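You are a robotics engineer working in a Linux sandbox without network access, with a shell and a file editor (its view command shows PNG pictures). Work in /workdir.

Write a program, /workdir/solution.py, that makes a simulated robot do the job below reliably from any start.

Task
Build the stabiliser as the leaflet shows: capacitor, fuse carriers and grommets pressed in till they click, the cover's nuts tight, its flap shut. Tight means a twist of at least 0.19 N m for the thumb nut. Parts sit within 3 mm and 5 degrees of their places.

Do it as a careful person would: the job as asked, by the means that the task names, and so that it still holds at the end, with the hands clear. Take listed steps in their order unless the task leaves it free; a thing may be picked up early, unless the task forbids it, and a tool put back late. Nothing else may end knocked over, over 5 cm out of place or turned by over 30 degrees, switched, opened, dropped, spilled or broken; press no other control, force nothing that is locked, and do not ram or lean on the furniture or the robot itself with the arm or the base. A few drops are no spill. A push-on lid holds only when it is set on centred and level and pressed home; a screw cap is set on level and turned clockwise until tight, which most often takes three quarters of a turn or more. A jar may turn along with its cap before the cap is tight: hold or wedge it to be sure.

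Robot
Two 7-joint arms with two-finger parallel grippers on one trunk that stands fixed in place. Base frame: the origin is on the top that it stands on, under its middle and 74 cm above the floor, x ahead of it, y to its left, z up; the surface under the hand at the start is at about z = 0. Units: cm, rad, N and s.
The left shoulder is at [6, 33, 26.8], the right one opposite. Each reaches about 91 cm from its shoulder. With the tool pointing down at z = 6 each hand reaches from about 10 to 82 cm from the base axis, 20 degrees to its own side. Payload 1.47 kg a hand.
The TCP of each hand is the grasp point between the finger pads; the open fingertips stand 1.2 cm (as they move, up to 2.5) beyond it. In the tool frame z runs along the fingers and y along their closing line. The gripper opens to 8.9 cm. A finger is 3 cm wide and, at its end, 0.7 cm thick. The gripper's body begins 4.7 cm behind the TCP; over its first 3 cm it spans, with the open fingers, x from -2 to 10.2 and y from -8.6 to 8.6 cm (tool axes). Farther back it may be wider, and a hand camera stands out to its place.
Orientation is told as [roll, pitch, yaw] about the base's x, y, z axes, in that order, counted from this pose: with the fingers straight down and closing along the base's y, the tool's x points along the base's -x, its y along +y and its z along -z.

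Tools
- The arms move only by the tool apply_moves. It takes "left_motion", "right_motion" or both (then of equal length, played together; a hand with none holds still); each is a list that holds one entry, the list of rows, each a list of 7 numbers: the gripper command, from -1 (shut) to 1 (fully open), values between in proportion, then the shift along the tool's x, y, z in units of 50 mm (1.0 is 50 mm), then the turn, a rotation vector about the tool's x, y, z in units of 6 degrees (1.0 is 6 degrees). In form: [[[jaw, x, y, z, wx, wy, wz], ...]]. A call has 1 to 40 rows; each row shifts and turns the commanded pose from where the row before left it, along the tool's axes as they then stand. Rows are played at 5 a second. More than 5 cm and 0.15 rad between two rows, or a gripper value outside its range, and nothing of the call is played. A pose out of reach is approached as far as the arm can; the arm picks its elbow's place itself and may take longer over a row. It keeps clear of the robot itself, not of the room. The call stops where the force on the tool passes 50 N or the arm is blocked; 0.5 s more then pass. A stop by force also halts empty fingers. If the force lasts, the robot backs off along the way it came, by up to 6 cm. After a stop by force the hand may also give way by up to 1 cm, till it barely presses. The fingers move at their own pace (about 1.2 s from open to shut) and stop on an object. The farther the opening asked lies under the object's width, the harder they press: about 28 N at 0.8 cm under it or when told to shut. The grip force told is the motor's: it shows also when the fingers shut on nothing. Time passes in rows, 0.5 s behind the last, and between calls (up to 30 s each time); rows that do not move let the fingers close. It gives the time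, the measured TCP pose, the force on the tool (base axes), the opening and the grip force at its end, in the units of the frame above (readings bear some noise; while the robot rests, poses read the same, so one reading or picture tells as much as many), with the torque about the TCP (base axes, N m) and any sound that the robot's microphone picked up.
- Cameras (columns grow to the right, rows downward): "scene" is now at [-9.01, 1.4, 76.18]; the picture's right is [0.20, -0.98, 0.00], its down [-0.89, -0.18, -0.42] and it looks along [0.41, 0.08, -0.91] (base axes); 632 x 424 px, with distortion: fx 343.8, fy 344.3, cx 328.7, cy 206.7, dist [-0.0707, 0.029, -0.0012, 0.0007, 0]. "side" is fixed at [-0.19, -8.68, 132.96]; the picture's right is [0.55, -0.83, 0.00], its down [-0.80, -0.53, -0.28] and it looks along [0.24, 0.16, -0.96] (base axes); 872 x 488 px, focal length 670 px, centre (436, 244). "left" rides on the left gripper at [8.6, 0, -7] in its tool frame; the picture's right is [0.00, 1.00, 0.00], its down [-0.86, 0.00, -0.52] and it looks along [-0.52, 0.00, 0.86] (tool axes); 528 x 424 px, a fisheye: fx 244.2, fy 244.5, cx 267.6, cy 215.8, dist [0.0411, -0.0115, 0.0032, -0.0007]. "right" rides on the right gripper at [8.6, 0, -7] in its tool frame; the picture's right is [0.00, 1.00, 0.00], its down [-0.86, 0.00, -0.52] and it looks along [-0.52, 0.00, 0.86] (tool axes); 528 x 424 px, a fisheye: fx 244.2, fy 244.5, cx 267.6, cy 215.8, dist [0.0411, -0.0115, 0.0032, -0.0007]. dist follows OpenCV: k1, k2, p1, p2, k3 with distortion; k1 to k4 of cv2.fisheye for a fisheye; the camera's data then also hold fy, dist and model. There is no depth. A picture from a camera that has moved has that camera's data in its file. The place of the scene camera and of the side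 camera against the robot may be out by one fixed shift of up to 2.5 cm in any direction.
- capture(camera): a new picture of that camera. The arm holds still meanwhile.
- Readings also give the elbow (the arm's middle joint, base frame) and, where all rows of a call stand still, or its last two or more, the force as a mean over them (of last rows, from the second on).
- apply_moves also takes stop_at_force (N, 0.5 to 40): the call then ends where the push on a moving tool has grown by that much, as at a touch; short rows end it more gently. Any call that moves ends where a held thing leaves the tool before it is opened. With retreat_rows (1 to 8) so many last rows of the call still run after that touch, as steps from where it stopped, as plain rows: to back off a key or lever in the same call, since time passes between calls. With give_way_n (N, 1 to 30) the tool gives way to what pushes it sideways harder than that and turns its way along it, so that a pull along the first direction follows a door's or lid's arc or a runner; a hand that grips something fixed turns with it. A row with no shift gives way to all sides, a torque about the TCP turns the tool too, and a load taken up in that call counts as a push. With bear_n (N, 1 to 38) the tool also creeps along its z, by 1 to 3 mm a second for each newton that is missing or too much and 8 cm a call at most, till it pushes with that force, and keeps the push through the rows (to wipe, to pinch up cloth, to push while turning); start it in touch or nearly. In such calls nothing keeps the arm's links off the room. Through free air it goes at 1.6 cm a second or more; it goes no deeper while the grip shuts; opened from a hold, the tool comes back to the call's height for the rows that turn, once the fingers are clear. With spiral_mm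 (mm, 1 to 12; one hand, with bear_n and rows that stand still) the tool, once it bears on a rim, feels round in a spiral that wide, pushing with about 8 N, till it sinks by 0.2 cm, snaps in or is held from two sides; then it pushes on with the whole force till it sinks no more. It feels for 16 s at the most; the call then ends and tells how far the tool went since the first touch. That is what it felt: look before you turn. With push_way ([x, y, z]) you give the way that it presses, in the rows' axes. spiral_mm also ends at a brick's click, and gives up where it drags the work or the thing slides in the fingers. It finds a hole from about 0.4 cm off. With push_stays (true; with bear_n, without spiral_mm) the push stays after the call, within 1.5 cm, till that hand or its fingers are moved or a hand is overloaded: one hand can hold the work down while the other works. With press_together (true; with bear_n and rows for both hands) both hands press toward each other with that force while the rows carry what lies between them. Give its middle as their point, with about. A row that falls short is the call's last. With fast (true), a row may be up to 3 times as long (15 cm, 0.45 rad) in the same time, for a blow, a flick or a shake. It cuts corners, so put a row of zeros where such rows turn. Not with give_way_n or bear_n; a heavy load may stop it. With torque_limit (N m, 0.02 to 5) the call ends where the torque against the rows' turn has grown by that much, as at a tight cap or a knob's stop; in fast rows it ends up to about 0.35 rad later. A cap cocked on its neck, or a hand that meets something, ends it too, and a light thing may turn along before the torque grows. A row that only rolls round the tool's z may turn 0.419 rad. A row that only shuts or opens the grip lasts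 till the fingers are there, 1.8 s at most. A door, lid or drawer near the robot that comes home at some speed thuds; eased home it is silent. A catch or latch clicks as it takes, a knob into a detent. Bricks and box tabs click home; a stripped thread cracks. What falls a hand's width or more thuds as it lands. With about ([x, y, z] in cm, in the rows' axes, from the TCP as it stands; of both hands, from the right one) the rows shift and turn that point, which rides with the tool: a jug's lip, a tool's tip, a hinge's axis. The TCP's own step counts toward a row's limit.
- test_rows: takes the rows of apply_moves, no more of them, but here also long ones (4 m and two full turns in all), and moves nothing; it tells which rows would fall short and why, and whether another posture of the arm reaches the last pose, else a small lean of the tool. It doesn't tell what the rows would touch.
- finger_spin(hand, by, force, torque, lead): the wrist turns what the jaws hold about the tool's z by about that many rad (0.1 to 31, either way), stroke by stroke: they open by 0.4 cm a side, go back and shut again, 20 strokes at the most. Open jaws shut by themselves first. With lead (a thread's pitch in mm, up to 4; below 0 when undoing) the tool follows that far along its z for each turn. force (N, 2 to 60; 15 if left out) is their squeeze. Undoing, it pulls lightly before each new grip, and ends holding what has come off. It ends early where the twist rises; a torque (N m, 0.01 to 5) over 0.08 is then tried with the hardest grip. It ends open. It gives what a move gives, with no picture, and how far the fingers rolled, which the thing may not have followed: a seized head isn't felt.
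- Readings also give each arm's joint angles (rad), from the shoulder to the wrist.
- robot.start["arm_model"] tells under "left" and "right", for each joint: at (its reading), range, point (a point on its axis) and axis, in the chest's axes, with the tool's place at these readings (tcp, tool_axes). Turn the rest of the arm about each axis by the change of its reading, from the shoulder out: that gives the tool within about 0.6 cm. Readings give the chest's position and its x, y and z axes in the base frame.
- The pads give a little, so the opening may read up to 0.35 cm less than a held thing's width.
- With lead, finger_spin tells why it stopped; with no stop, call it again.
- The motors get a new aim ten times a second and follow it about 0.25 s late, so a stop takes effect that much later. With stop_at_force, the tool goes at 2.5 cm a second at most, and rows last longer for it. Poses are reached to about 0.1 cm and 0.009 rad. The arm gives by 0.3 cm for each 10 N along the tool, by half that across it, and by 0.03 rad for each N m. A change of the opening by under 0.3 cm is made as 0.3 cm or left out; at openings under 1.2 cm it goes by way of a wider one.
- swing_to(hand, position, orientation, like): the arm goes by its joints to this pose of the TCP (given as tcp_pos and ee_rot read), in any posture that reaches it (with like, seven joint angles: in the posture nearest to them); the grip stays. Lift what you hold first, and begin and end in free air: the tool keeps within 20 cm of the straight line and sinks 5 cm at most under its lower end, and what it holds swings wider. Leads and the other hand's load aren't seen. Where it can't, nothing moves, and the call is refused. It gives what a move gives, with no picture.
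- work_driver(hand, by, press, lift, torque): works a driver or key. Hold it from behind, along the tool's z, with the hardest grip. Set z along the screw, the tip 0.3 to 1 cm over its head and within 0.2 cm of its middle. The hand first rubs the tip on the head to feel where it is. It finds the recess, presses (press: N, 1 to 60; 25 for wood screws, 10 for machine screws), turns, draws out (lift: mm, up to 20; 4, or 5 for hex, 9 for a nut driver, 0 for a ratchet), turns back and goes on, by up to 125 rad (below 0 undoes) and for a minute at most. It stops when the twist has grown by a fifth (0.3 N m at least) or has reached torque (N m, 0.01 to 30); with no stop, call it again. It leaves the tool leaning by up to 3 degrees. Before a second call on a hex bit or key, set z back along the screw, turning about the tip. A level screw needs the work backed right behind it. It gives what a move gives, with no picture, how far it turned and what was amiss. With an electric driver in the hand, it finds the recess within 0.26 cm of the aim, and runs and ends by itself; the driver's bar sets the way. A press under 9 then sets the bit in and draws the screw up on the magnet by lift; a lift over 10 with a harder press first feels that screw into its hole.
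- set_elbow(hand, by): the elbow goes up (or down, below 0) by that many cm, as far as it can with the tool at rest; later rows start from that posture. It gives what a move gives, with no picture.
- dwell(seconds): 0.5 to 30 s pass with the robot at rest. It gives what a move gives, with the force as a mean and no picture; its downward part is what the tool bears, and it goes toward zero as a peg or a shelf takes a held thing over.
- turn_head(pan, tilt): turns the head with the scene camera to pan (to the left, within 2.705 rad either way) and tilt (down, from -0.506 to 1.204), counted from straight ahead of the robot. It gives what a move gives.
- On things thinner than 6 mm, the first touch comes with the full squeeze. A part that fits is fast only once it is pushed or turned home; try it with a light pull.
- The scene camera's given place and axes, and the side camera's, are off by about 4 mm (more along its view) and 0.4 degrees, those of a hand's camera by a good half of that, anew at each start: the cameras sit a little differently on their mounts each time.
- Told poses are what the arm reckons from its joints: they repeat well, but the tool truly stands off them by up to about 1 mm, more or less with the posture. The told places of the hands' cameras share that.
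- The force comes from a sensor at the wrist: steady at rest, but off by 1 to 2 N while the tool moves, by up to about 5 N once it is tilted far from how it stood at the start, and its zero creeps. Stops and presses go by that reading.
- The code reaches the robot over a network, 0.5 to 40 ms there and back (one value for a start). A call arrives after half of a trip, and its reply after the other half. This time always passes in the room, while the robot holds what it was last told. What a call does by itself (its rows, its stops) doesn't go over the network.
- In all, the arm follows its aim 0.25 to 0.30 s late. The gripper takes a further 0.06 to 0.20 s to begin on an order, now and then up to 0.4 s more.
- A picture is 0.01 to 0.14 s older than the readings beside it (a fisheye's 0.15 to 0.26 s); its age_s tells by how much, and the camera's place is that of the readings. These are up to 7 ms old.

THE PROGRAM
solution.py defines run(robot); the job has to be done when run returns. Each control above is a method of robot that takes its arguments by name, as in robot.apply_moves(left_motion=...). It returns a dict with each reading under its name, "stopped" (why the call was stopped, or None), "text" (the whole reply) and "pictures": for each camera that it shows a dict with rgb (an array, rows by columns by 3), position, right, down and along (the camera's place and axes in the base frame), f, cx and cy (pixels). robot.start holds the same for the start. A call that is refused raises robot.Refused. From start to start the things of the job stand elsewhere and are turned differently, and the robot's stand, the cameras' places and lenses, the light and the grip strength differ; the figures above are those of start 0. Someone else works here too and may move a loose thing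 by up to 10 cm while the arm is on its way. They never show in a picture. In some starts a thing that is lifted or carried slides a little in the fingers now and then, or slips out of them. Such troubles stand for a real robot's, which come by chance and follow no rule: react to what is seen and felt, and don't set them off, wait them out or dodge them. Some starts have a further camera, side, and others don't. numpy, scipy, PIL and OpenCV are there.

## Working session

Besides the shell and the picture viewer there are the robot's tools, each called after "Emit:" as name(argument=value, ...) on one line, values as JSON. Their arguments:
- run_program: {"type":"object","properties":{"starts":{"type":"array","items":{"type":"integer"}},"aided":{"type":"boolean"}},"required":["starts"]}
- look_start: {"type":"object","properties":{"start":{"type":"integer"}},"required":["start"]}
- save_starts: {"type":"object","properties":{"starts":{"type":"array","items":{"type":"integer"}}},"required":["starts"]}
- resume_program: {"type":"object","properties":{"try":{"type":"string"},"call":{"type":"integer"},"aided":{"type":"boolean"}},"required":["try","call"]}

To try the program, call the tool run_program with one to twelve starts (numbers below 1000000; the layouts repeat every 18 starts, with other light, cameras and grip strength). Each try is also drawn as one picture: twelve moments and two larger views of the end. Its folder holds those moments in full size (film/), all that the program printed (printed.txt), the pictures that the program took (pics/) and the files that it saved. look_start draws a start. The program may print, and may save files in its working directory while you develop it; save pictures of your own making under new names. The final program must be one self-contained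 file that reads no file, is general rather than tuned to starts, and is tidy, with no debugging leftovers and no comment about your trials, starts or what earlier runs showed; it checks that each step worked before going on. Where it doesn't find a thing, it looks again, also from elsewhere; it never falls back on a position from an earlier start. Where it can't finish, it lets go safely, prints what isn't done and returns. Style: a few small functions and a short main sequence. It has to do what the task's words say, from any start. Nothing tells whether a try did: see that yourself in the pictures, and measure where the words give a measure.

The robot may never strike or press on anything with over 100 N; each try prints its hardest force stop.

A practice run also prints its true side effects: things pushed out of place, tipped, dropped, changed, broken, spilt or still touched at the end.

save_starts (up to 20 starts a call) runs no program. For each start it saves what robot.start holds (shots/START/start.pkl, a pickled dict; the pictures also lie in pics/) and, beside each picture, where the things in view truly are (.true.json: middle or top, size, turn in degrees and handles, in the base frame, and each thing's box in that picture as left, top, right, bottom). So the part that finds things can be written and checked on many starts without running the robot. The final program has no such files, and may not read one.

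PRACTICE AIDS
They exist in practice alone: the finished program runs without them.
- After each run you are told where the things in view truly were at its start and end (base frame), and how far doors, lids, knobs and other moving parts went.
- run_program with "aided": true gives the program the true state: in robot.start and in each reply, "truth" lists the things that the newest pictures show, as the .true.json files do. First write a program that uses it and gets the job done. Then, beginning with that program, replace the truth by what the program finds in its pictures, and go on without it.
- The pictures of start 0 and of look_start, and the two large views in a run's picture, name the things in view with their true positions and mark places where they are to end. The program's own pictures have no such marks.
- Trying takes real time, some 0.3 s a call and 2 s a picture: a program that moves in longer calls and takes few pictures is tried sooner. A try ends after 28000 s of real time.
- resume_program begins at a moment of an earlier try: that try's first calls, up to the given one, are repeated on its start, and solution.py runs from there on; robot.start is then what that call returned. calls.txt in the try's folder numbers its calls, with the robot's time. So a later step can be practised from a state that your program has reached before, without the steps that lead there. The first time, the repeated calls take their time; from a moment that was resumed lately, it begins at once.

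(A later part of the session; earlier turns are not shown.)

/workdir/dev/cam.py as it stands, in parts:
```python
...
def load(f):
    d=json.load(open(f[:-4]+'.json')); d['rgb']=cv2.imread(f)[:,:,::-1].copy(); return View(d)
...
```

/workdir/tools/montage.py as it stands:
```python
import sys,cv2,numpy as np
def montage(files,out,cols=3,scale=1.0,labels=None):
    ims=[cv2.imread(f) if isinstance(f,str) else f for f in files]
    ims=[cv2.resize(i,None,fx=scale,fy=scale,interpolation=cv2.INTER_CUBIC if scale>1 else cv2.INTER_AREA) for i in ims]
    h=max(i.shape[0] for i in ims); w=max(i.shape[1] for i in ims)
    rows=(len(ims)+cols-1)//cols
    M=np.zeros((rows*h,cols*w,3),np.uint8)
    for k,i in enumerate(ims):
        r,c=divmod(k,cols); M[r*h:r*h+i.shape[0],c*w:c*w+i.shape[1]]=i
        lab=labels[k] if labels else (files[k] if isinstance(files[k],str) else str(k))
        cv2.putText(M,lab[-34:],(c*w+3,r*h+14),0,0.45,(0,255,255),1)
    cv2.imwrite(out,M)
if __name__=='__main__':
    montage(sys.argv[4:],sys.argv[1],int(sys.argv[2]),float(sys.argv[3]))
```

```bash
cd /workdir; cat src/e_room.py src/f_arm.py src/g_look.py
```

```text
# ---------------------------------------------------------------------------- the room

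CELL = 0.5
FLOOR = np.stack(np.meshgrid(np.arange(-3, 72, CELL), np.arange(-80, 64, CELL), [0.0], indexing="ij"), -1)[:, :, 0]
LEVELS = np.array([0.3, 1, 1.7, 2.5, 3.5, 4.7, 6, 7.5, 9, 12, 15, 18, 21, 24, 28])
MAST = Solid(disc("black", 0, 0, 6, (0, 2)), box("black", (-4, 5), span(0, 4), (0, 12)),
             box("black", (-6, 3), span(0, 3), (0, 70)), box("black", (-16, 0), span(0, 9), (66, 90)))


def crease(views, along, across, axis):
    """The first place across at which a dark line runs over the green: the foot of a wall, or None."""
    grid = np.zeros((len(across), len(along), 3))
    grid[..., axis], grid[..., 1 - axis] = across[:, None], along
    dips = []
    for view in views:
        pixels = view.project(grid)
        light = np.where(view.read((view.colour[..., 1] > -0.12) & view.clear, pixels), view.read(view.colour[..., 0], pixels), np.nan)
        dips.append(np.roll(light, 5, 0) + np.roll(light, -5, 0) - 2 * light)
    dips = np.ma.masked_invalid(np.hstack(dips)[5:-5])
    depth = np.where(dips.count(1) > 20, np.ma.median(dips, 1).filled(0), 0)
    first = np.argmax(depth > 0.3)
    return across[5 + first + depth[first:first + 8].argmax()] if depth[first] > 0.3 else None


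class Room:
    """What the arms have to keep clear of: walls, known things, and a height map of all the rest."""

    def __init__(self):
        self.right, self.back = -99.0, 99.0
        self.fixtures, self.unit, self.things = [MAST], None, []
        self.forget()

    def forget(self):
        self.views, self.free = [], np.zeros(FLOOR.shape[:2] + LEVELS.shape, bool)
        self.index()

    def find_walls(self, views, doubt):
        right = crease(views, np.arange(-2, 65, 0.5), np.arange(-40, -100, -0.4), 1)
        back = crease(views, np.arange(-70, -25, 0.5), np.arange(55, 100, 0.4), 0)
        self.right = self.right if right is None else right + doubt
        self.back = self.back if back is None else back - doubt

    def carve(self, view):
        """Frees the space through which the view sees bare table."""
        bare = ndimage.binary_erosion(view.green)
        for k, z in enumerate(LEVELS):
            self.free[..., k] |= view.read(bare, view.project(FLOOR + [0, 0, z]))
        self.index()

    def clear(self, solid, pose, margin):
        """Takes a thing of known shape out of the height map."""
        near = norm(FLOOR - place(pose, [solid.centre]) * [1, 1, 0], axis=-1) < norm(solid.corners[0] - solid.centre) + margin
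        heights = np.arange(0.5, min(place(pose, solid.corners)[:, 2].max(), 13), 0.5)
        columns = FLOOR[near][:, None] + np.outer(heights, [0, 0, 1])
        near[near] = solid.distance(place(inv(pose), columns)).min(1) < margin
        self.free[near] = True
        self.index()

    def index(self):
        self.height = np.where(self.free.any(2), LEVELS[self.free.argmax(2)], LEVELS[-1]) * ~self.free[..., 0]
        lower = ndimage.minimum_filter(self.height, 3)
        skin = [FLOOR[(self.height >= z) & (lower < z) | (self.height == z)] + [0, 0, z] for z in LEVELS]
        self.tree = cKDTree(np.vstack(skin + [[[0, 0, -9]]]))

    def wall_distance(self, centres):
        return np.minimum(centres[..., 1] - self.right, self.back - centres[..., 0])

    def give_way(self, centres, radii):
        """Takes the side wall to be nearer than thought if an arm was stopped close to it."""
        reach = (centres[:, 1] - radii).min()
        if reach < self.right + 5:
            self.right = max(self.right, reach) + 1.5

    def gap(self, centres, radii):
        """The least clearance of each set of balls, up to 3 cm."""
        near = np.minimum(np.minimum(centres[..., 2], self.wall_distance(centres)), radii + 3)
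        low = centres[..., 2] - radii < LEVELS[-1] + 3
        near[low] = np.minimum(near[low], self.tree.query(centres[low], distance_upper_bound=radii.max() + 3)[0])
        for solid, pose in [(solid, np.eye(4)) for solid in self.fixtures] + [(thing.kind.solid, thing.pose) for thing in self.things]:
            local = place(inv(pose), centres)
            close = norm(np.maximum(abs(local - solid.centre) - solid.corners[-1] + solid.centre, 0), axis=-1) < near
            if close.any():
                near[close] = np.minimum(near[close], solid.distance(local[close]))
        return (near - radii).min(-1)

    def hides(self, point, eyes):
        """Whether something stands between a point and each of the eyes."""
        ways = (eyes - point) / norm(eyes - point, axis=1, keepdims=True)
        return self.gap(point + ways[:, None] * np.arange(6, 18, 0.5)[:, None], np.array([0.5])) < 0
# ---------------------------------------------------------------------------- the arms

OPEN = 8.9
# The right arm stretched upright, from its shoulder: link, the two ends of a rod, and its radius with a margin.
LINKS = [(0, (0, 0, -10), (0, 0, -2), 7), (2, (0, 7, 0), (0, 7, 11.5), 6.8), (2, (0, 0, 2), (0, 0, 23), 5.8),
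         (3, (2, 1, 26), (5.2, 2, 29.3), 6), (4, (5.2, -7, 29.3), (-2.5, -7, 37.5), 7),
         (4, (-2.5, 0, 37.5), (-2.5, 0, 49), 5.7), (5, (-2.5, -4, 54), (-2.5, -5.5, 63.5), 6),
         (6, (-2.5, 2, 63.5), (-10.1, 0, 61), 5.5), (6, (-10.1, 0, 64), (-10.1, 0, 71), 5.5)]
SEEDS = [(swivel, lean) for swivel in (0, -0.6, 0.6, -1.2, 1.2) for lean in (-0.5, 0.5)]


class Arm:
    """One arm: its kinematics, its clearances and its motions."""

    def __init__(self, robot, side, room):
        self.robot, self.side, self.room, self.other = robot, side, room, None
        model, chest = robot.start["arm_model"][side], np.array(robot.start["chest position"])
        self.zero, self.limits = np.array(model["at"]), np.array(model["range"])
        self.points = np.array(model["point"]) + chest
        self.axes = np.array(model["axis"]) / norm(model["axis"], axis=1, keepdims=True)
        self.twists = np.zeros((7, 4, 4))
        self.twists[:, :3, :3] = np.cross(np.eye(3), self.axes[:, None])
        self.twists[:, :3, 3] = np.cross(self.points, self.axes)
        self.tool = shift(*(model["tcp"] + chest))
        self.tool[:3, :3] = Rotation.from_matrix(np.transpose(model["tool_axes"])).as_matrix()
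        self.sense = np.sign(self.axes[0, 2])
        rods = [(link, point * [1, self.sense, 1] + self.points[0], radius) for link, a, b, radius in LINKS
                for point in np.linspace(a, b, int(norm(np.subtract(a, b)) / 5) + 2)]
        self.link, centres, self.radii = map(np.array, zip(*rods))
        self.centres = place(inv(self.frames(np.zeros(7))[self.link]), centres[:, None])
        self.take(robot.start)
        self.opening, self.held, self.home = self.width, None, self.joints
        room.fixtures.append(Solid(disc("white", *self.points[0, :2], 6.5, (0, 1.5)), disc("white", *self.points[0, :2], 5.2, (0, 20))))
        self.eye, self.mount = inv(self.pose) @ View(robot.start["pictures"][side]).told, np.eye(4)

    def take(self, reply):
        self.reply = reply
        self.pose = shift(*reply[self.side + "_tcp_pos"]) @ DOWN
        self.pose[:3, :3] = Rotation.from_euler("xyz", reply[self.side + "_ee_rot"]).as_matrix() @ DOWN[:3, :3]
        self.joints = np.array(reply[self.side + "_joint angles"])
        self.width, self.force = reply[self.side + "_gripper_width"], np.array(reply[self.side + "_force"])

    def frames(self, joints):
        """How each link is displaced at these joint angles."""
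        frames = [np.broadcast_to(np.eye(4), joints.shape[:-1] + (4, 4))]
        for twist, angle in zip(self.twists, np.moveaxis(joints - self.zero, -1, 0)[..., None, None]):
            frames.append(frames[-1] @ (np.eye(4) + np.sin(angle) * twist + (1 - np.cos(angle)) * (twist @ twist)))
        return np.stack(frames, -3)

    def solve(self, goals, joints, rounds=25):
        """The joint angles nearest to the given ones that reach the goals, and whether they do."""
        for _ in range(rounds):
            frames = self.frames(joints)
            tool = frames[:, 7] @ self.tool
            axes = (frames[:, :7, :3, :3] @ self.axes[..., None])[..., 0]
            levers = origin(tool)[:, None] - place(frames[:, :7], self.points[:, None])[:, :, 0]
            jacobian = np.concatenate([np.cross(axes, levers) / 30, axes], -1)
            spin = step_of(goals @ inv(tool))[:, 3:]
            error = np.hstack([(origin(goals) - origin(tool)) / 30, spin])
            step = (jacobian @ np.linalg.solve(np.swapaxes(jacobian, 1, 2) @ jacobian + 1e-3 * np.eye(6), error[..., None]))[..., 0]
            joints = joints + step / np.maximum(1, 2.5 * abs(step).max(1, keepdims=True))
        return joints, norm(error, axis=1) < 0.004

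    def slack(self, joints):
        return np.minimum(joints - self.limits[:, 0], self.limits[:, 1] - joints).min(-1)

    def body(self, joints):
        return place(self.frames(joints)[..., self.link, :, :], self.centres)[..., 0, :]

    def hand(self):
        """Balls that fill the gripper and what it holds, in the tool's frame."""
        balls = gripper(max(self.width, 0)).balls()
        if self.held:
            load = self.held.kind.rough.balls(0.5)
            balls = np.vstack([balls, np.c_[place(self.held.pose, load[:, :3]), load[:, 3]]])
        return balls

    def gap(self, joints, hand=None):
        """The clearance of the arm in these postures: as things stand if the hand is given, else with the other arm at home."""
        balls = gripper(4.0).balls(1.5) if hand is None else hand
        body, tips = self.body(joints), place(self.frames(joints)[:, 7] @ self.tool, balls[:, :3])
        centres, radii = np.concatenate([body, tips], 1), np.r_[self.radii, balls[:, 3]]
        outer, inner = np.r_[self.link >= 6, np.ones(len(balls), bool)], self.link <= 2
        other, palm = self.other, gripper(OPEN).balls(3)
        posture = other.home if hand is None else other.joints
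        theirs = np.vstack([other.body(posture), place(other.frames(posture)[7] @ other.tool, palm[:, :3])])
        gaps = [self.room.gap(body[:, ~inner], self.radii[~inner]), (self.room.wall_distance(body) - self.radii).min(1),
                between(centres, radii, theirs[None], np.r_[other.radii, palm[:, 3]] + 1),
                between(centres[:, outer], radii[outer], body[:, inner], self.radii[inner])]
        return np.min(gaps + ([] if hand is None else [self.room.gap(tips, balls[:, 3])]), 0)

    def rate(self, joints, reached):
        """How awkward these postures are; infinite where they will not do."""
        cost = np.full(len(joints), np.inf)
        good = reached & (self.slack(joints) > 0.12)
        if good.any():
            gap, joints = self.gap(joints[good]), joints[good]
            cost[good] = (np.where(gap > 0, 0.4 * (3 - gap), np.inf) + 0.4 * abs(joints[:, 2]) + 0.15 * abs(joints[:, 4])
                          + 3 * np.maximum(0.5 - self.slack(joints), 0) + 3 * np.maximum(0.5 - joints[:, [3, 5]].min(1), 0)
                          + np.maximum(-0.9 - joints[:, 1], 0))
        return cost

    def postures(self, *stages):
        """For each series of poses the best posture to begin it in, and its cost."""
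        wrist = place(stages[0], [[0, 0, -25]])[:, 0] - self.points[0]
        bearing = np.arctan2(wrist[:, 1], wrist[:, 0])
        roll = bearing - np.arctan2(stages[0][:, 1, 1], stages[0][:, 0, 1]) - np.pi / 2
        seeds = np.zeros((len(SEEDS), len(wrist), 7)) + [0, 0, 0, 1.8, 0, 1.4, 0]
        for seed, (swivel, lean) in zip(seeds, SEEDS):
            seed[:, 0], seed[:, 1], seed[:, 2], seed[:, 6] = self.sense * bearing + swivel, lean, -swivel, self.sense * roll
        first, reached = self.solve(np.tile(stages[0], (len(SEEDS), 1, 1)), seeds.reshape(-1, 7))
        joints = first = (first + np.pi) % (2 * np.pi) - np.pi
        cost = self.rate(first, reached)
        for stage in stages[1:]:
            joints, reached = self.solve(np.tile(stage, (len(SEEDS), 1, 1)), joints, 8)
            cost = np.maximum(cost, self.rate(joints, reached & np.isfinite(cost)))
        cost = (cost + 0.1 * norm(first - self.joints, axis=1)).reshape(len(SEEDS), -1)
        return first.reshape(seeds.shape)[cost.argmin(0), np.arange(len(wrist))], cost.min(0)

    def passable(self, start, end):
        """Whether the arm can swing straight between two postures."""
        share = np.linspace(0, 1, int(abs(end - start).max() / 0.06) + 3)[:, None]
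        path = start + share * (end - start)
        gaps, track = self.gap(path, self.hand()), origin(self.frames(path)[:, 7] @ self.tool)
        straight = track[0] + share * (track[-1] - track[0])
        return (gaps.min() > min(1.2, gaps[0] - 0.15, max(gaps[-1], 0) - 0.15)
                and norm(track - straight, axis=1).max() < 17 and track[:, 2].min() > straight[:, 2].min() - 4)

    def route(self, end):
        """Postures that lead to the given one through free air."""
        if self.passable(self.joints, end):
            return [end]
        ends = np.array([self.joints, end])
        tools = self.frames(ends)[:, 7] @ self.tool
        scatter = np.random.default_rng(0).normal(size=(200, 7)) * [0.5, 0.3, 0.3, 0.3, 0.1, 0.3, 0.3] * np.linspace(0, 1.2, 200)[:, None]
        for rise in (5, 12):
            (up, over), _ = self.solve(shift(z=rise) @ tools, ends)
            vias = (up + over) / 2 + scatter
            vias = vias[(self.rate(vias, True) < 2.2) & (self.gap(vias, self.hand()) > 1.2)]
            for route in [[via, end] for via in vias[:6]] + [[up, over, end]] + [[up, via, over, end] for via in vias[:20]]:
                if self.slack(np.array(route)).min() > 0.05 and all(map(self.passable, [self.joints] + route, route)):
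                    return route
        raise Trouble("the arm finds no free way")

    def swing(self, joints, pose=None):
        pose = self.frames(joints)[7] @ self.tool if pose is None else pose
        angles = Rotation.from_matrix((pose @ DOWN)[:3, :3]).as_euler("xyz")
        try:
            self.take(self.robot.swing_to(hand=self.side, position=origin(pose).tolist(),
                                          orientation=angles.tolist(), like=joints.tolist()))
        except self.robot.Refused as refusal:
            raise Trouble("the arm cannot swing there") from refusal

    def park(self):
        if abs(self.joints - self.home).max() > 0.25:
            self.travel(None, self.home)

    def travel(self, goal, joints):
        """Swings to a pose, in the given posture. Where the arm meets something it goes back a stage."""
        if joints is not self.home:
            self.other.park()
        for via in self.route(joints):
            before = self.joints
            self.swing(via, goal if via is joints else None)
            if self.reply["stopped"] and "blocked" in self.reply["stopped"]:
                self.room.give_way(self.body(self.joints), self.radii)
                self.swing(before)
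                raise Trouble("the arm met something")
            if self.reply["stopped"] or norm(self.body(self.joints) - self.body(via), axis=1).max() > 4:
                raise Trouble("the swing went amiss")

    def line(self, goal, opening=None, pace=2.5, pause=1, **options):
        """Moves the tool straight to a pose, by pace cm a row. Tells whether it got there unhindered."""
        self.opening = self.opening if opening is None else opening
        step = step_of(inv(self.pose) @ goal)
        count = int(min(max(norm(step[:3]) / pace, norm(step[3:]) / 0.1), 36)) + 1
        shifts = Rotation.from_rotvec(np.arange(count)[:, None] / count * step[3:]).inv().apply(step[:3] / count)
        jaw = float(np.clip(2 * self.opening / OPEN - 1, -1, 1))
        rows = [[jaw, *(row / 5).tolist(), *(np.degrees(step[3:]) / count / 6).tolist()] for row in shifts]
        self.take(self.robot.apply_moves(**{self.side + "_motion": [rows + [[jaw] + [0] * 6] * pause]}, **options))
        return not self.reply["stopped"] and "out of reach" not in self.reply["text"]

    def grip(self, opening):
        self.opening = opening
        row = [float(np.clip(2 * opening / OPEN - 1, -1, 1))] + [0] * 6
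        self.take(self.robot.apply_moves(**{self.side + "_motion": [[row] * 3]}))

    def picture(self):
        return View(self.robot.capture(camera=self.side)["pictures"][self.side], self.pose, self.width, self.mount)


def between(centres, radii, others, other_radii):
    """The least gap between two sets of balls."""
    squares = (centres ** 2).sum(-1)[..., None] + (others ** 2).sum(-1)[:, None] - 2 * centres @ np.swapaxes(others, 1, 2)
    return (np.sqrt(abs(squares)) - radii[:, None] - other_radii).min((1, 2))
# ---------------------------------------------------------------------------- looking and finding

SURVEY = {"left": [(28, 10), (40, 34), (22, 28), (12, 10), (42, 8)],
          "right": [(28, -12), (44, -20), (46, -44), (28, -42), (12, -16)]}
# How far a fit may shift and turn things, and a camera on its mount.
FLAT = np.array([1, 1, 0.002, 0.0002, 0.0002, 0.3])
LOOSE = np.array([1, 1, 0.7, 0.1, 0.1, 0.3])
MOUNT = np.array([0.2, 0.2, 0.3, 0.004, 0.004, 0.004])


def cheapest(arms, goals, extra=0.0, tries=6):
    """Takes one of the arms to the most convenient of the goals. Returns that arm."""
    plans = []
    for arm in arms:
        hand = arm.hand()
        free = np.flatnonzero(arm.room.gap(place(goals, hand[:, :3]), hand[:, 3]) > 1.5)
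        if len(free):
            joints, cost = arm.postures(goals[free])
            cost += np.broadcast_to(extra, len(goals))[free] + 1.5 * (abs(arm.other.joints - arm.other.home).max() > 0.25)
            plans += [(cost[k], arm, goals[free[k]], joints[k]) for k in np.argsort(cost)[:tries] if np.isfinite(cost[k])]
    for _, arm, goal, joints in sorted(plans, key=lambda plan: plan[0]):
        try:
            arm.travel(goal, joints)
            return arm
        except Trouble:
            continue
    raise Trouble("no arm can get there")


def look(arms, point, distances=(19, 25, 32), pitches=(0, 15, 31, 45), apart=()):
    """Takes a picture of a point, from a side that is in plain sight and unlike those of the views in apart."""
    room, goals, extra = arms[0].room, [], []
    for distance in distances:
        turned = chain(around(12), turn("y", np.array(pitches)), DOWN)
        sight = (turned @ arms[0].eye @ turn("x", 8))[:, :3, 2]
        eyes = point - distance * sight
        goals.append(shift(*(eyes - origin(turned @ arms[0].eye)).T) @ turned)
        cost = 0.12 * distance + 3 * room.hides(point, eyes)
        for view in apart:
            swing = np.arccos(np.clip(sight @ (point - origin(view.pose)) / norm(point - origin(view.pose)), -1, 1))
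            roll = np.arccos(np.clip(turned[:, :3, 1] @ view.tool[:3, 1], -1, 1))
            cost = cost + 4 * np.maximum(0, 0.7 - swing) + 2 * np.maximum(0, 1.5 - roll)
        extra.append(cost)
    view = cheapest(arms, np.vstack(goals), np.concatenate(extra)).picture()
    room.carve(view)
    return view


def candidates(room, kind, views, count=4):
    """Things of a kind that the views show, the surest first."""
    for spot in spots(kind, views, count):
        pose, quality = match(kind, best_views(kind, views, spot), spot)
        thing = Thing(kind, pose)
        if quality > 0.15 and all(other.kind.solid.distance(place(inv(other.pose), [thing.centre]))[0] > 0.3 for other in room.things if kind.size < 5):
            yield thing


def settle(thing, views):
    """Fits a thing closely: flat on the table unless it clearly lies on something."""
    flat, share, _ = refine(thing.kind, thing.pose, views, FLAT)
    raised, better, _ = refine(thing.kind, lifted(thing.kind, thing.pose, views), views, LOOSE)
    off = abs(place(raised, thing.kind.solid.corners) - place(flat, thing.kind.solid.corners))[:, 2].max()
    thing.pose = raised if off > 0.35 and better > share + 0.08 or thing.kind is cover else flat
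    print("settle", thing.kind.name, thing.centre, f"share {share:.2f} {better:.2f} off {off:.2f}", "raised" if thing.pose is raised else "")


def survey(arms):
    """Maps the table from above with both hand cameras, and finds the case and the cover on it."""
    room = arms[0].room
    old, views = room.free.copy(), []
    for arm in arms:
        for x, y in SURVEY[arm.side]:
            try:
                views.append(look([arm], np.array([x, max(y, room.right + 12), 0]), (29, 35, 44), (23, 38)))
            except Trouble:
                continue
        room.find_walls(views, 0.5)
    room.redraw(views)
    kinds = [thing.kind for thing in room.things] or [case, cover]
    room.things = [next(candidates(room, kind, views, 2), None) for kind in kinds]
    for kind, thing in zip(kinds, room.things):
        if thing is None:
            raise Trouble(f"the {kind.name} is nowhere to be seen")
        settle(thing, best_views(kind, views, thing.centre))
        room.clear(kind.solid, thing.pose, 1.3)
```

```bash
cd /workdir; cat dev/fake.py dev/debug.py solution.py tools/py
```

```text
import sys,pickle; sys.path[:0]=['/workdir','/workdir/dev','/workdir/tools']
from prog import *
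from montage import montage
np.set_printoptions(precision=2,suppress=True,linewidth=170)
class Fake:
    class Refused(Exception): pass
    def __init__(s,n): s.start=pickle.load(open(f'/workdir/shots/{n}/start.pkl','rb'))
def setup(n):
    r=Fake(n); room=Room(); L,R=Arm(r,'left',room),Arm(r,'right',room); L.other,R.other=R,L
    return r,room,L,R
def teleport(*arms):
    def travel(s,goal,joints):
        route=s.route(joints); print('  travel',s.side,origin(goal),joints,'vias',len(route)-1); s.joints=joints; s.pose=goal; s.parked=False
    Arm.travel=travel
import glob,json
def dataset(d):
    L=pickle.load(open(d+'/log.pkl','rb')); views=[]
    files=[f for f in sorted(glob.glob(d+'/pics/*.png'),key=lambda f:int(f.split('/')[-1].split('_')[0])) if f.endswith(('left.png','right.png')) and '/000_' not in f]
    for e,f in zip(L['log'],files):
        p=json.load(open(f[:-4]+'.json')); p['rgb']=cv2.imread(f)[:,:,::-1].copy()
        v=View(p,e['tool'],e['opening']); v.__dict__.update(e); views.append(v)
    return views,L
def gam(im,g=.65): return (255*(np.clip(im,0,255)/255.)**g).astype(np.uint8)[:,:,::-1].copy()
def hmap(h,s=3,top=12):
    im=cv2.applyColorMap((np.clip(h/top,0,1)*255).astype(np.uint8),cv2.COLORMAP_TURBO)[::-1,::-1]; return cv2.resize(im,None,fx=s,fy=s,interpolation=0)
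KIND={'stabiliser case':'case','painted cover':'cover','capacitor':'capacitor','fuse carrier':'carrier','cable grommet':'grommet','thumb nut':'nut'}
KIND={k:globals()[v] for k,v in KIND.items()}
def datasets():
    for d in sorted(glob.glob('/workdir/runs/01[23]*')):
        try: views,L=dataset(d)
        except FileNotFoundError: continue
        yield d.split('/')[-1],views,L
def overlay(kind,pose,v,r=None,s=300,reach=2):
    c=place(pose,[kind.solid.centre])[0]; p=v.project(c); R=int((r or kind.size*1.25)*244/norm(origin(v.pose)-c))
    p=np.round(p); im=cv2.resize(gam(cv2.getRectSubPix(v.rgb,(2*R+1,2*R+1),tuple(map(float,p)))),(s,s),interpolation=cv2.INTER_CUBIC); k=s/(2*R+1)
    pts,ac,tg=trace(kind,pose,v,reach); px=v.project(place(pose,pts))
    for a,b in zip(px,tg):
        cv2.circle(im,tuple(np.round(((a-p+R+.5)*k-.5)*16).astype(int)),16,(0,0,255) if norm(a-b)>1 else (255,0,255),-1,cv2.LINE_AA,4)
    return im
def sheet(ims,n,f='v/m.png'):
    ims=list(ims)+[ims[0]*0]*(-len(ims)%n); cv2.imwrite('/workdir/'+f,np.vstack([np.hstack(ims[i:i+n]) for i in range(0,len(ims),n)]))
def label(im,t): cv2.putText(im,t,(3,14),0,.45,(0,255,255),1,cv2.LINE_AA); return im
FLAT_=np.array([1,1,.01,.001,.001,.3]); MOUNT_=np.array([.2,.2,.3,.004,.004,.004])
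def calibrated():
    f='/tmp/mounts.pkl'
    import os
    M=pickle.load(open(f,'rb')) if os.path.exists(f) else {}
    for d,views,L in datasets():
        sv=[v for v in views if v.tag=='survey']
        for side in('left','right'):
            if (d,side) not in M:
                sp=spots(case,sv,1)[0]
                vs=[v for v in views if v.tag=='stabiliser case' and v.side==side]
                pose,q=match(case,vs,sp); vs+=best_views(case,[v for v in sv if v.side==side],sp,2)
                pose=shift(*origin(pose)[:2])@turn('z',np.degrees(np.arctan2(pose[1,0],pose[0,0])))
                M[d,side]=refine(case,pose,vs,FLAT_,mount=MOUNT_,reaches=(8,6,3,2,2))[2]; pickle.dump(M,open(f,'wb'))
        for v in views: v.pose=v.told@M[d,v.side]
        yield d,views,L
def closeviews(views,L,name):
    ts=[t for t in L['truth'] if t['name']==name]
    for t in ts:
        vs=[v for v in views if v.tag==name and min(ts,key=lambda u:norm(v.project(np.array(u['centre']))-v.centre-[0,-30])) is t]
        if vs: yield t,vs
"""dev only: logs the robot's calls, keeps the truth, saves views"""
import sys,pickle,time,numpy as np
np.set_printoptions(precision=2,suppress=True,linewidth=200)
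class Spy:
    def __init__(s,robot): s.r=robot; s.start=robot.start; s.Refused=robot.Refused; s.n=0; s.truth={}; s.last=[]; s.note(robot.start); s.t0=time.time(); s.out=sys.stdout; sys.stdout=open('log.txt','w',buffering=1)
    def note(s,r):
        if r.get('truth'):
            s.last=r['truth']
            for t in r['truth']: s.truth[(t['name'],round(t['centre'][0]/2),round(t['centre'][1]/2))]=t
    def __getattr__(s,name):
        f=getattr(s.r,name)
        def call(**k):
            s.n+=1
            try: r=f(**k)
            except s.Refused as e:
                print(f'#{s.n} {name} REFUSED',str(e)[:300],{a:np.round(b,2) for a,b in k.items() if a in('position','like')}); raise
            s.note(r)
            if name in('capture','test_rows'): print(f'#{s.n} {name}',k.get('camera',''),f'({time.time()-s.t0:.0f}s)'); return r
            h=k.get('hand') or ('left' if 'left_motion' in k else 'right')
            extra=[l[:150] for l in r['text'].split('\n') if l and not l.startswith(('left_','right_','chest','head ','time_s','left joints allow','right joints allow','stopped in','hardest','stops so','truth'))]
            opt={a:b for a,b in k.items() if a not in('hand','left_motion','right_motion','position','orientation','like')}
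            dq=f"dq={abs(np.array(k['like'])-r[h+'_joint angles']).max():.2f} q={np.array(r[h+'_joint angles'])}" if 'like' in k else ''
            print(f"#{s.n} {name[:5]} {h[0]} t={r.get('time_s')} p={r[h+'_tcp_pos']} F={r[h+'_force']} w={r[h+'_gripper_width']}",dq,opt or '',('STOP '+r['stopped'][:70]) if r['stopped'] else '',extra or '')
            return r
        return call
import sys; sys.path[:0]=['/workdir','/workdir/dev']
from prog import *
import prog, debug, pickle
def run(robot):
    robot=debug.Spy(robot)
    log=[]; pic=Arm.picture
    def picture(self):
        v=pic(self); log.append(dict(n=robot.n,side=self.side,tool=v.tool,opening=v.opening,tag=tag,truth=robot.last)); return v
    Arm.picture=picture
    arms=wake(robot); room=arms[0].room; print('walls',room.right,room.back)
    tag='survey'; views=survey(arms); print('walls',room.right,room.back)
    T=list(robot.truth.values())
    for arm in arms[::-1]:
        park(arm.other)
        for t in T:
            c=np.array(t['centre'],float); tag=t['name']; prev=[]
            if tag=='stabiliser case': n=3
            elif tag in('thumb nut','painted cover','capacitor','fuse carrier','cable grommet') and (c[1]>0)==(arm.side=='left'): n=2
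            else: continue
            for i in range(n):
                try: prev.append(look([arm],c,(24,30) if tag in('stabiliser case','painted cover') else (21,26),apart=prev)); room.carve(prev[-1]); room.index()
                except Trouble as e: print('trouble',tag,c,e); break
    pickle.dump(dict(log=log,truth=T,height=room.height),open('log.pkl','wb'))
#!/bin/bash
cd /workdir && python tools/build.py && OMP_NUM_THREADS=1 OPENBLAS_NUM_THREADS=1 PYTHONPATH=$PYTHONPATH:dev exec python "$@"
```

View /workdir/start0/pics/000_scene.png

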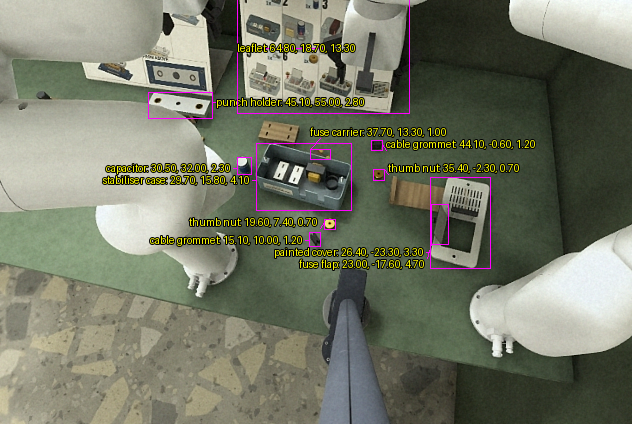

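```bash
cd /workdir; cat tools/truth.py tools/montage.py tools/build.py; ls runs | tail -30; python - <<'E'
import json,glob,pickle
for n in range(18):
    T={}
    for f in glob.glob(f'shots/{n}/pics/*.true.json'):
        d=json.load(open(f)); d=d if isinstance(d,list) else d.get('things',d)
        for t in d:
            T[(t['name'],round(t['centre'][0]),round(t['centre'][1]))]=t
    print(n,'; '.join(f"{k[0].split()[-1]} {t['centre'][0]:.0f},{t['centre'][1]:.0f},{t['centre'][2]:.1f} y{t.get('yaw',0):.0f} t{t.get('tilt',0):.0f}" for k,t in sorted(T.items()) if k[0] in ('stabiliser case','painted cover','capacitor','fuse carrier','cable grommet','thumb nut')))
E
```

```text
import json,glob,sys,pickle
for s in range(18):
    seen={}
    for f in glob.glob(f'shots/{s}/pics/*.true.json'):
        for t in json.load(open(f))['things']:
            seen[(t['name'],tuple(t['centre']))]=t
    st=pickle.load(open(f'shots/{s}/start.pkl','rb'))
    print('==',s,list(st['pictures']),st['left_tcp_pos'],st['right_tcp_pos'])
    for k in sorted(seen):
        t=seen[k]
        print('  ',t['name'],t['centre'],t.get('size',''),t.get('yaw',''),t.get('tilt',''),t.get('now',''), t.get('pivot',''))
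import sys,cv2,numpy as np
def montage(files,out,cols=3,scale=1.0,labels=None):
    ims=[cv2.imread(f) if isinstance(f,str) else f for f in files]
    ims=[cv2.resize(i,None,fx=scale,fy=scale,interpolation=cv2.INTER_CUBIC if scale>1 else cv2.INTER_AREA) for i in ims]
    h=max(i.shape[0] for i in ims); w=max(i.shape[1] for i in ims)
    rows=(len(ims)+cols-1)//cols
    M=np.zeros((rows*h,cols*w,3),np.uint8)
    for k,i in enumerate(ims):
        r,c=divmod(k,cols); M[r*h:r*h+i.shape[0],c*w:c*w+i.shape[1]]=i
        lab=labels[k] if labels else (files[k] if isinstance(files[k],str) else str(k))
        cv2.putText(M,lab[-34:],(c*w+3,r*h+14),0,0.45,(0,255,255),1)
    cv2.imwrite(out,M)
if __name__=='__main__':
    montage(sys.argv[4:],sys.argv[1],int(sys.argv[2]),float(sys.argv[3]))
import glob
open('/workdir/prog.py','w').write('\n\n'.join(open(f).read() for f in sorted(glob.glob('/workdir/src/*.py'))))
002_start0
003_start7
004_start7
005_start7
006_start7
007_start7
008_start7
009_start7
010_start7
011_start21
011_start23
012_start21
012_start23
013_start18
013_start19
013_start20
013_start24
013_start26
013_start27
013_start28
013_start30
013_start31
013_start32
013_start33
013_start35
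0 grommet 15,10,1.2 y45 t0; grommet 44,-1,1.2 y-75 t0; capacitor 30,32,2.3 y-99 t0; carrier 21,39,1.0 y-146 t90; carrier 38,13,1.0 y-37 t90; cover 26,-23,3.3 y-98 t9; case 30,16,4.1 y-96 t0; nut 20,7,0.7 y-75 t0; nut 35,-2,0.7 y5 t0
1 grommet 6,20,1.2 y73 t0; grommet 42,40,1.2 y170 t0; capacitor 32,33,2.3 y-72 t0; carrier 37,5,1.0 y-4 t90; carrier 43,8,1.0 y51 t90; cover 47,-29,2.1 y139 t0; case 25,12,4.1 y56 t0; nut 43,-4,0.7 y-87 t0; nut 52,-2,0.7 y-95 t0
2 grommet 40,32,1.2 y33 t0; grommet 41,-6,1.2 y157 t0; capacitor 29,11,2.3 y-139 t0; carrier 22,24,1.0 y136 t90; carrier 41,21,2.4 y-78 t5; cover 46,-45,2.1 y-158 t0; case 24,-5,4.1 y144 t0; nut 40,-16,0.7 y9 t0; nut 50,-19,0.7 y38 t0
3 grommet 31,18,1.2 y54 t0; grommet 35,42,1.2 y119 t0; capacitor 33,8,2.3 y-139 t0; carrier 9,9,1.0 y-47 t90; carrier 9,22,1.0 y160 t90; cover 28,-35,2.1 y144 t0; case 21,13,4.1 y-89 t0; nut 30,-9,0.7 y-153 t0; nut 36,-17,0.7 y41 t0
4 grommet 21,28,1.2 y51 t0; grommet 45,35,1.2 y-104 t0; capacitor 28,33,2.3 y-177 t0; carrier 34,32,1.0 y0 t90; carrier 42,-4,1.0 y-77 t90; cover 45,-30,2.1 y52 t0; case 32,6,4.1 y4 t0; nut 37,-14,0.7 y108 t0; nut 44,-15,0.7 y62 t0
5 grommet 33,-4,1.2 y-4 t0; grommet 44,-2,1.2 y-75 t0; capacitor 36,-13,2.3 y-68 t0; carrier 24,19,1.0 y4 t90; carrier 36,-1,1.0 y-105 t90; cover 38,-33,2.8 y-171 t8; case 6,15,4.1 y-164 t0; nut 22,-46,0.7 y156 t0; nut 43,-31,0.7 y147 t0
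6 grommet 26,6,1.2 y6 t0; grommet 49,-6,1.2 y10 t0; capacitor 37,-18,2.3 y-82 t0; carrier 15,-2,1.0 y-120 t90; carrier 28,9,1.0 y122 t90; cover 18,-49,2.4 y-114 t1; case 17,-16,4.1 y10 t0; nut 26,-60,0.7 y99 t0; nut 57,-46,0.7 y-76 t0
7 grommet 17,22,1.2 y-102 t0; grommet 35,27,1.2 y-28 t0; capacitor 16,12,2.3 y-85 t0; carrier 25,30,1.0 y-75 t90; carrier 28,14,1.0 y-129 t90; cover 47,-34,2.1 y92 t0; case 31,0,4.1 y-102 t0; nut 44,-10,0.7 y75 t0; nut 47,-15,0.7 y37 t0
8 grommet 29,15,1.2 y129 t0; grommet 43,30,1.2 y-134 t0; capacitor 14,-12,2.3 y-85 t0; carrier 35,-13,1.0 y13 t90; carrier 36,14,1.0 y9 t90; cover 55,-40,2.1 y47 t0; case 24,1,4.1 y-10 t0; nut 43,-15,0.7 y150 t0; nut 58,-33,0.7 y-171 t0
9 grommet 25,24,1.2 y86 t0; grommet 47,-1,1.2 y34 t0; capacitor 21,17,2.3 y-44 t0; carrier 35,8,1.8 y18 t180; carrier 37,3,1.0 y-170 t90; cover 47,-42,2.1 y-85 t0; case 24,-0,4.1 y-118 t0; nut 40,-12,0.7 y-146 t0; nut 44,-40,0.7 y142 t0
10 grommet 38,21,1.2 y109 t0; grommet 43,-12,1.2 y-1 t0; capacitor 24,16,2.3 y-36 t0; carrier 44,-19,1.0 y-138 t90; carrier 48,-14,1.0 y102 t90; cover 26,-40,3.1 y-123 t6; case 22,-6,4.1 y42 t0; nut 38,-10,0.7 y167 t0; nut 44,-28,0.7 y108 t0
11 grommet 16,4,1.2 y103 t0; grommet 18,-0,1.2 y138 t0; capacitor 20,14,2.3 y110 t0; carrier 21,-8,1.0 y-175 t90; carrier 31,-8,1.0 y-2 t90; cover 36,-39,3.1 y47 t5; case 32,9,4.1 y81 t0; nut 43,-20,0.7 y-7 t0; nut 44,-11,0.7 y22 t0
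12 grommet 19,14,1.2 y131 t0; grommet 33,-8,1.2 y-80 t0; capacitor 42,2,2.3 y-19 t0; carrier 40,25,1.0 y-108 t90; carrier 51,22,1.0 y-16 t90; cover 31,-32,3.3 y102 t6; case 32,7,4.1 y-97 t0; nut 41,-13,0.7 y99 t0; nut 48,5,0.7 y32 t0
13 grommet 24,29,1.2 y14 t0; grommet 30,38,1.2 y75 t0; capacitor 28,30,2.3 y170 t0; carrier 35,-11,1.0 y-160 t90; carrier 38,-3,1.0 y19 t90; cover 26,-24,3.2 y1 t3; case 19,7,4.1 y103 t0; nut 37,8,0.7 y-29 t0; nut 43,-43,0.7 y124 t0
14 grommet 26,10,1.2 y164 t0; grommet 32,5,1.2 y140 t0; capacitor 37,6,2.3 y-100 t0; carrier 17,10,1.0 y13 t90; carrier 45,32,1.0 y46 t90; cover 33,-38,2.9 y92 t9; case 20,-11,4.1 y4 t0; nut 44,-11,0.7 y-23 t0; nut 49,-26,0.7 y-33 t0
15 grommet 10,-3,1.2 y143 t0; grommet 18,16,1.2 y76 t0; capacitor 35,9,2.3 y113 t0; carrier 36,19,1.0 y-136 t90; carrier 38,31,1.0 y-109 t90; cover 37,-28,2.5 y-108 t2; case 24,0,4.1 y-89 t0; nut 43,2,0.7 y75 t0; nut 47,-16,0.7 y74 t0
16 grommet 38,19,1.2 y-87 t0; grommet 48,-21,1.2 y-63 t0; capacitor 26,2,2.3 y155 t0; carrier 16,15,1.0 y18 t90; carrier 30,16,1.0 y-79 t90; cover 27,-38,2.6 y86 t2; case 25,-12,4.1 y-14 t0; nut 44,-22,0.7 y14 t0; nut 46,-43,0.7 y-61 t0
17 grommet 12,1,1.2 y128 t0; grommet 35,5,1.2 y-49 t0; capacitor 26,3,2.3 y39 t0; carrier 4,24,1.0 y90 t90; carrier 25,-9,1.0 y-43 t90; cover 31,-44,2.8 y108 t8; case 35,-13,4.1 y-92 t0; nut 1,-19,0.7 y101 t0; nut 29,-39,0.7 y162 t0
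```

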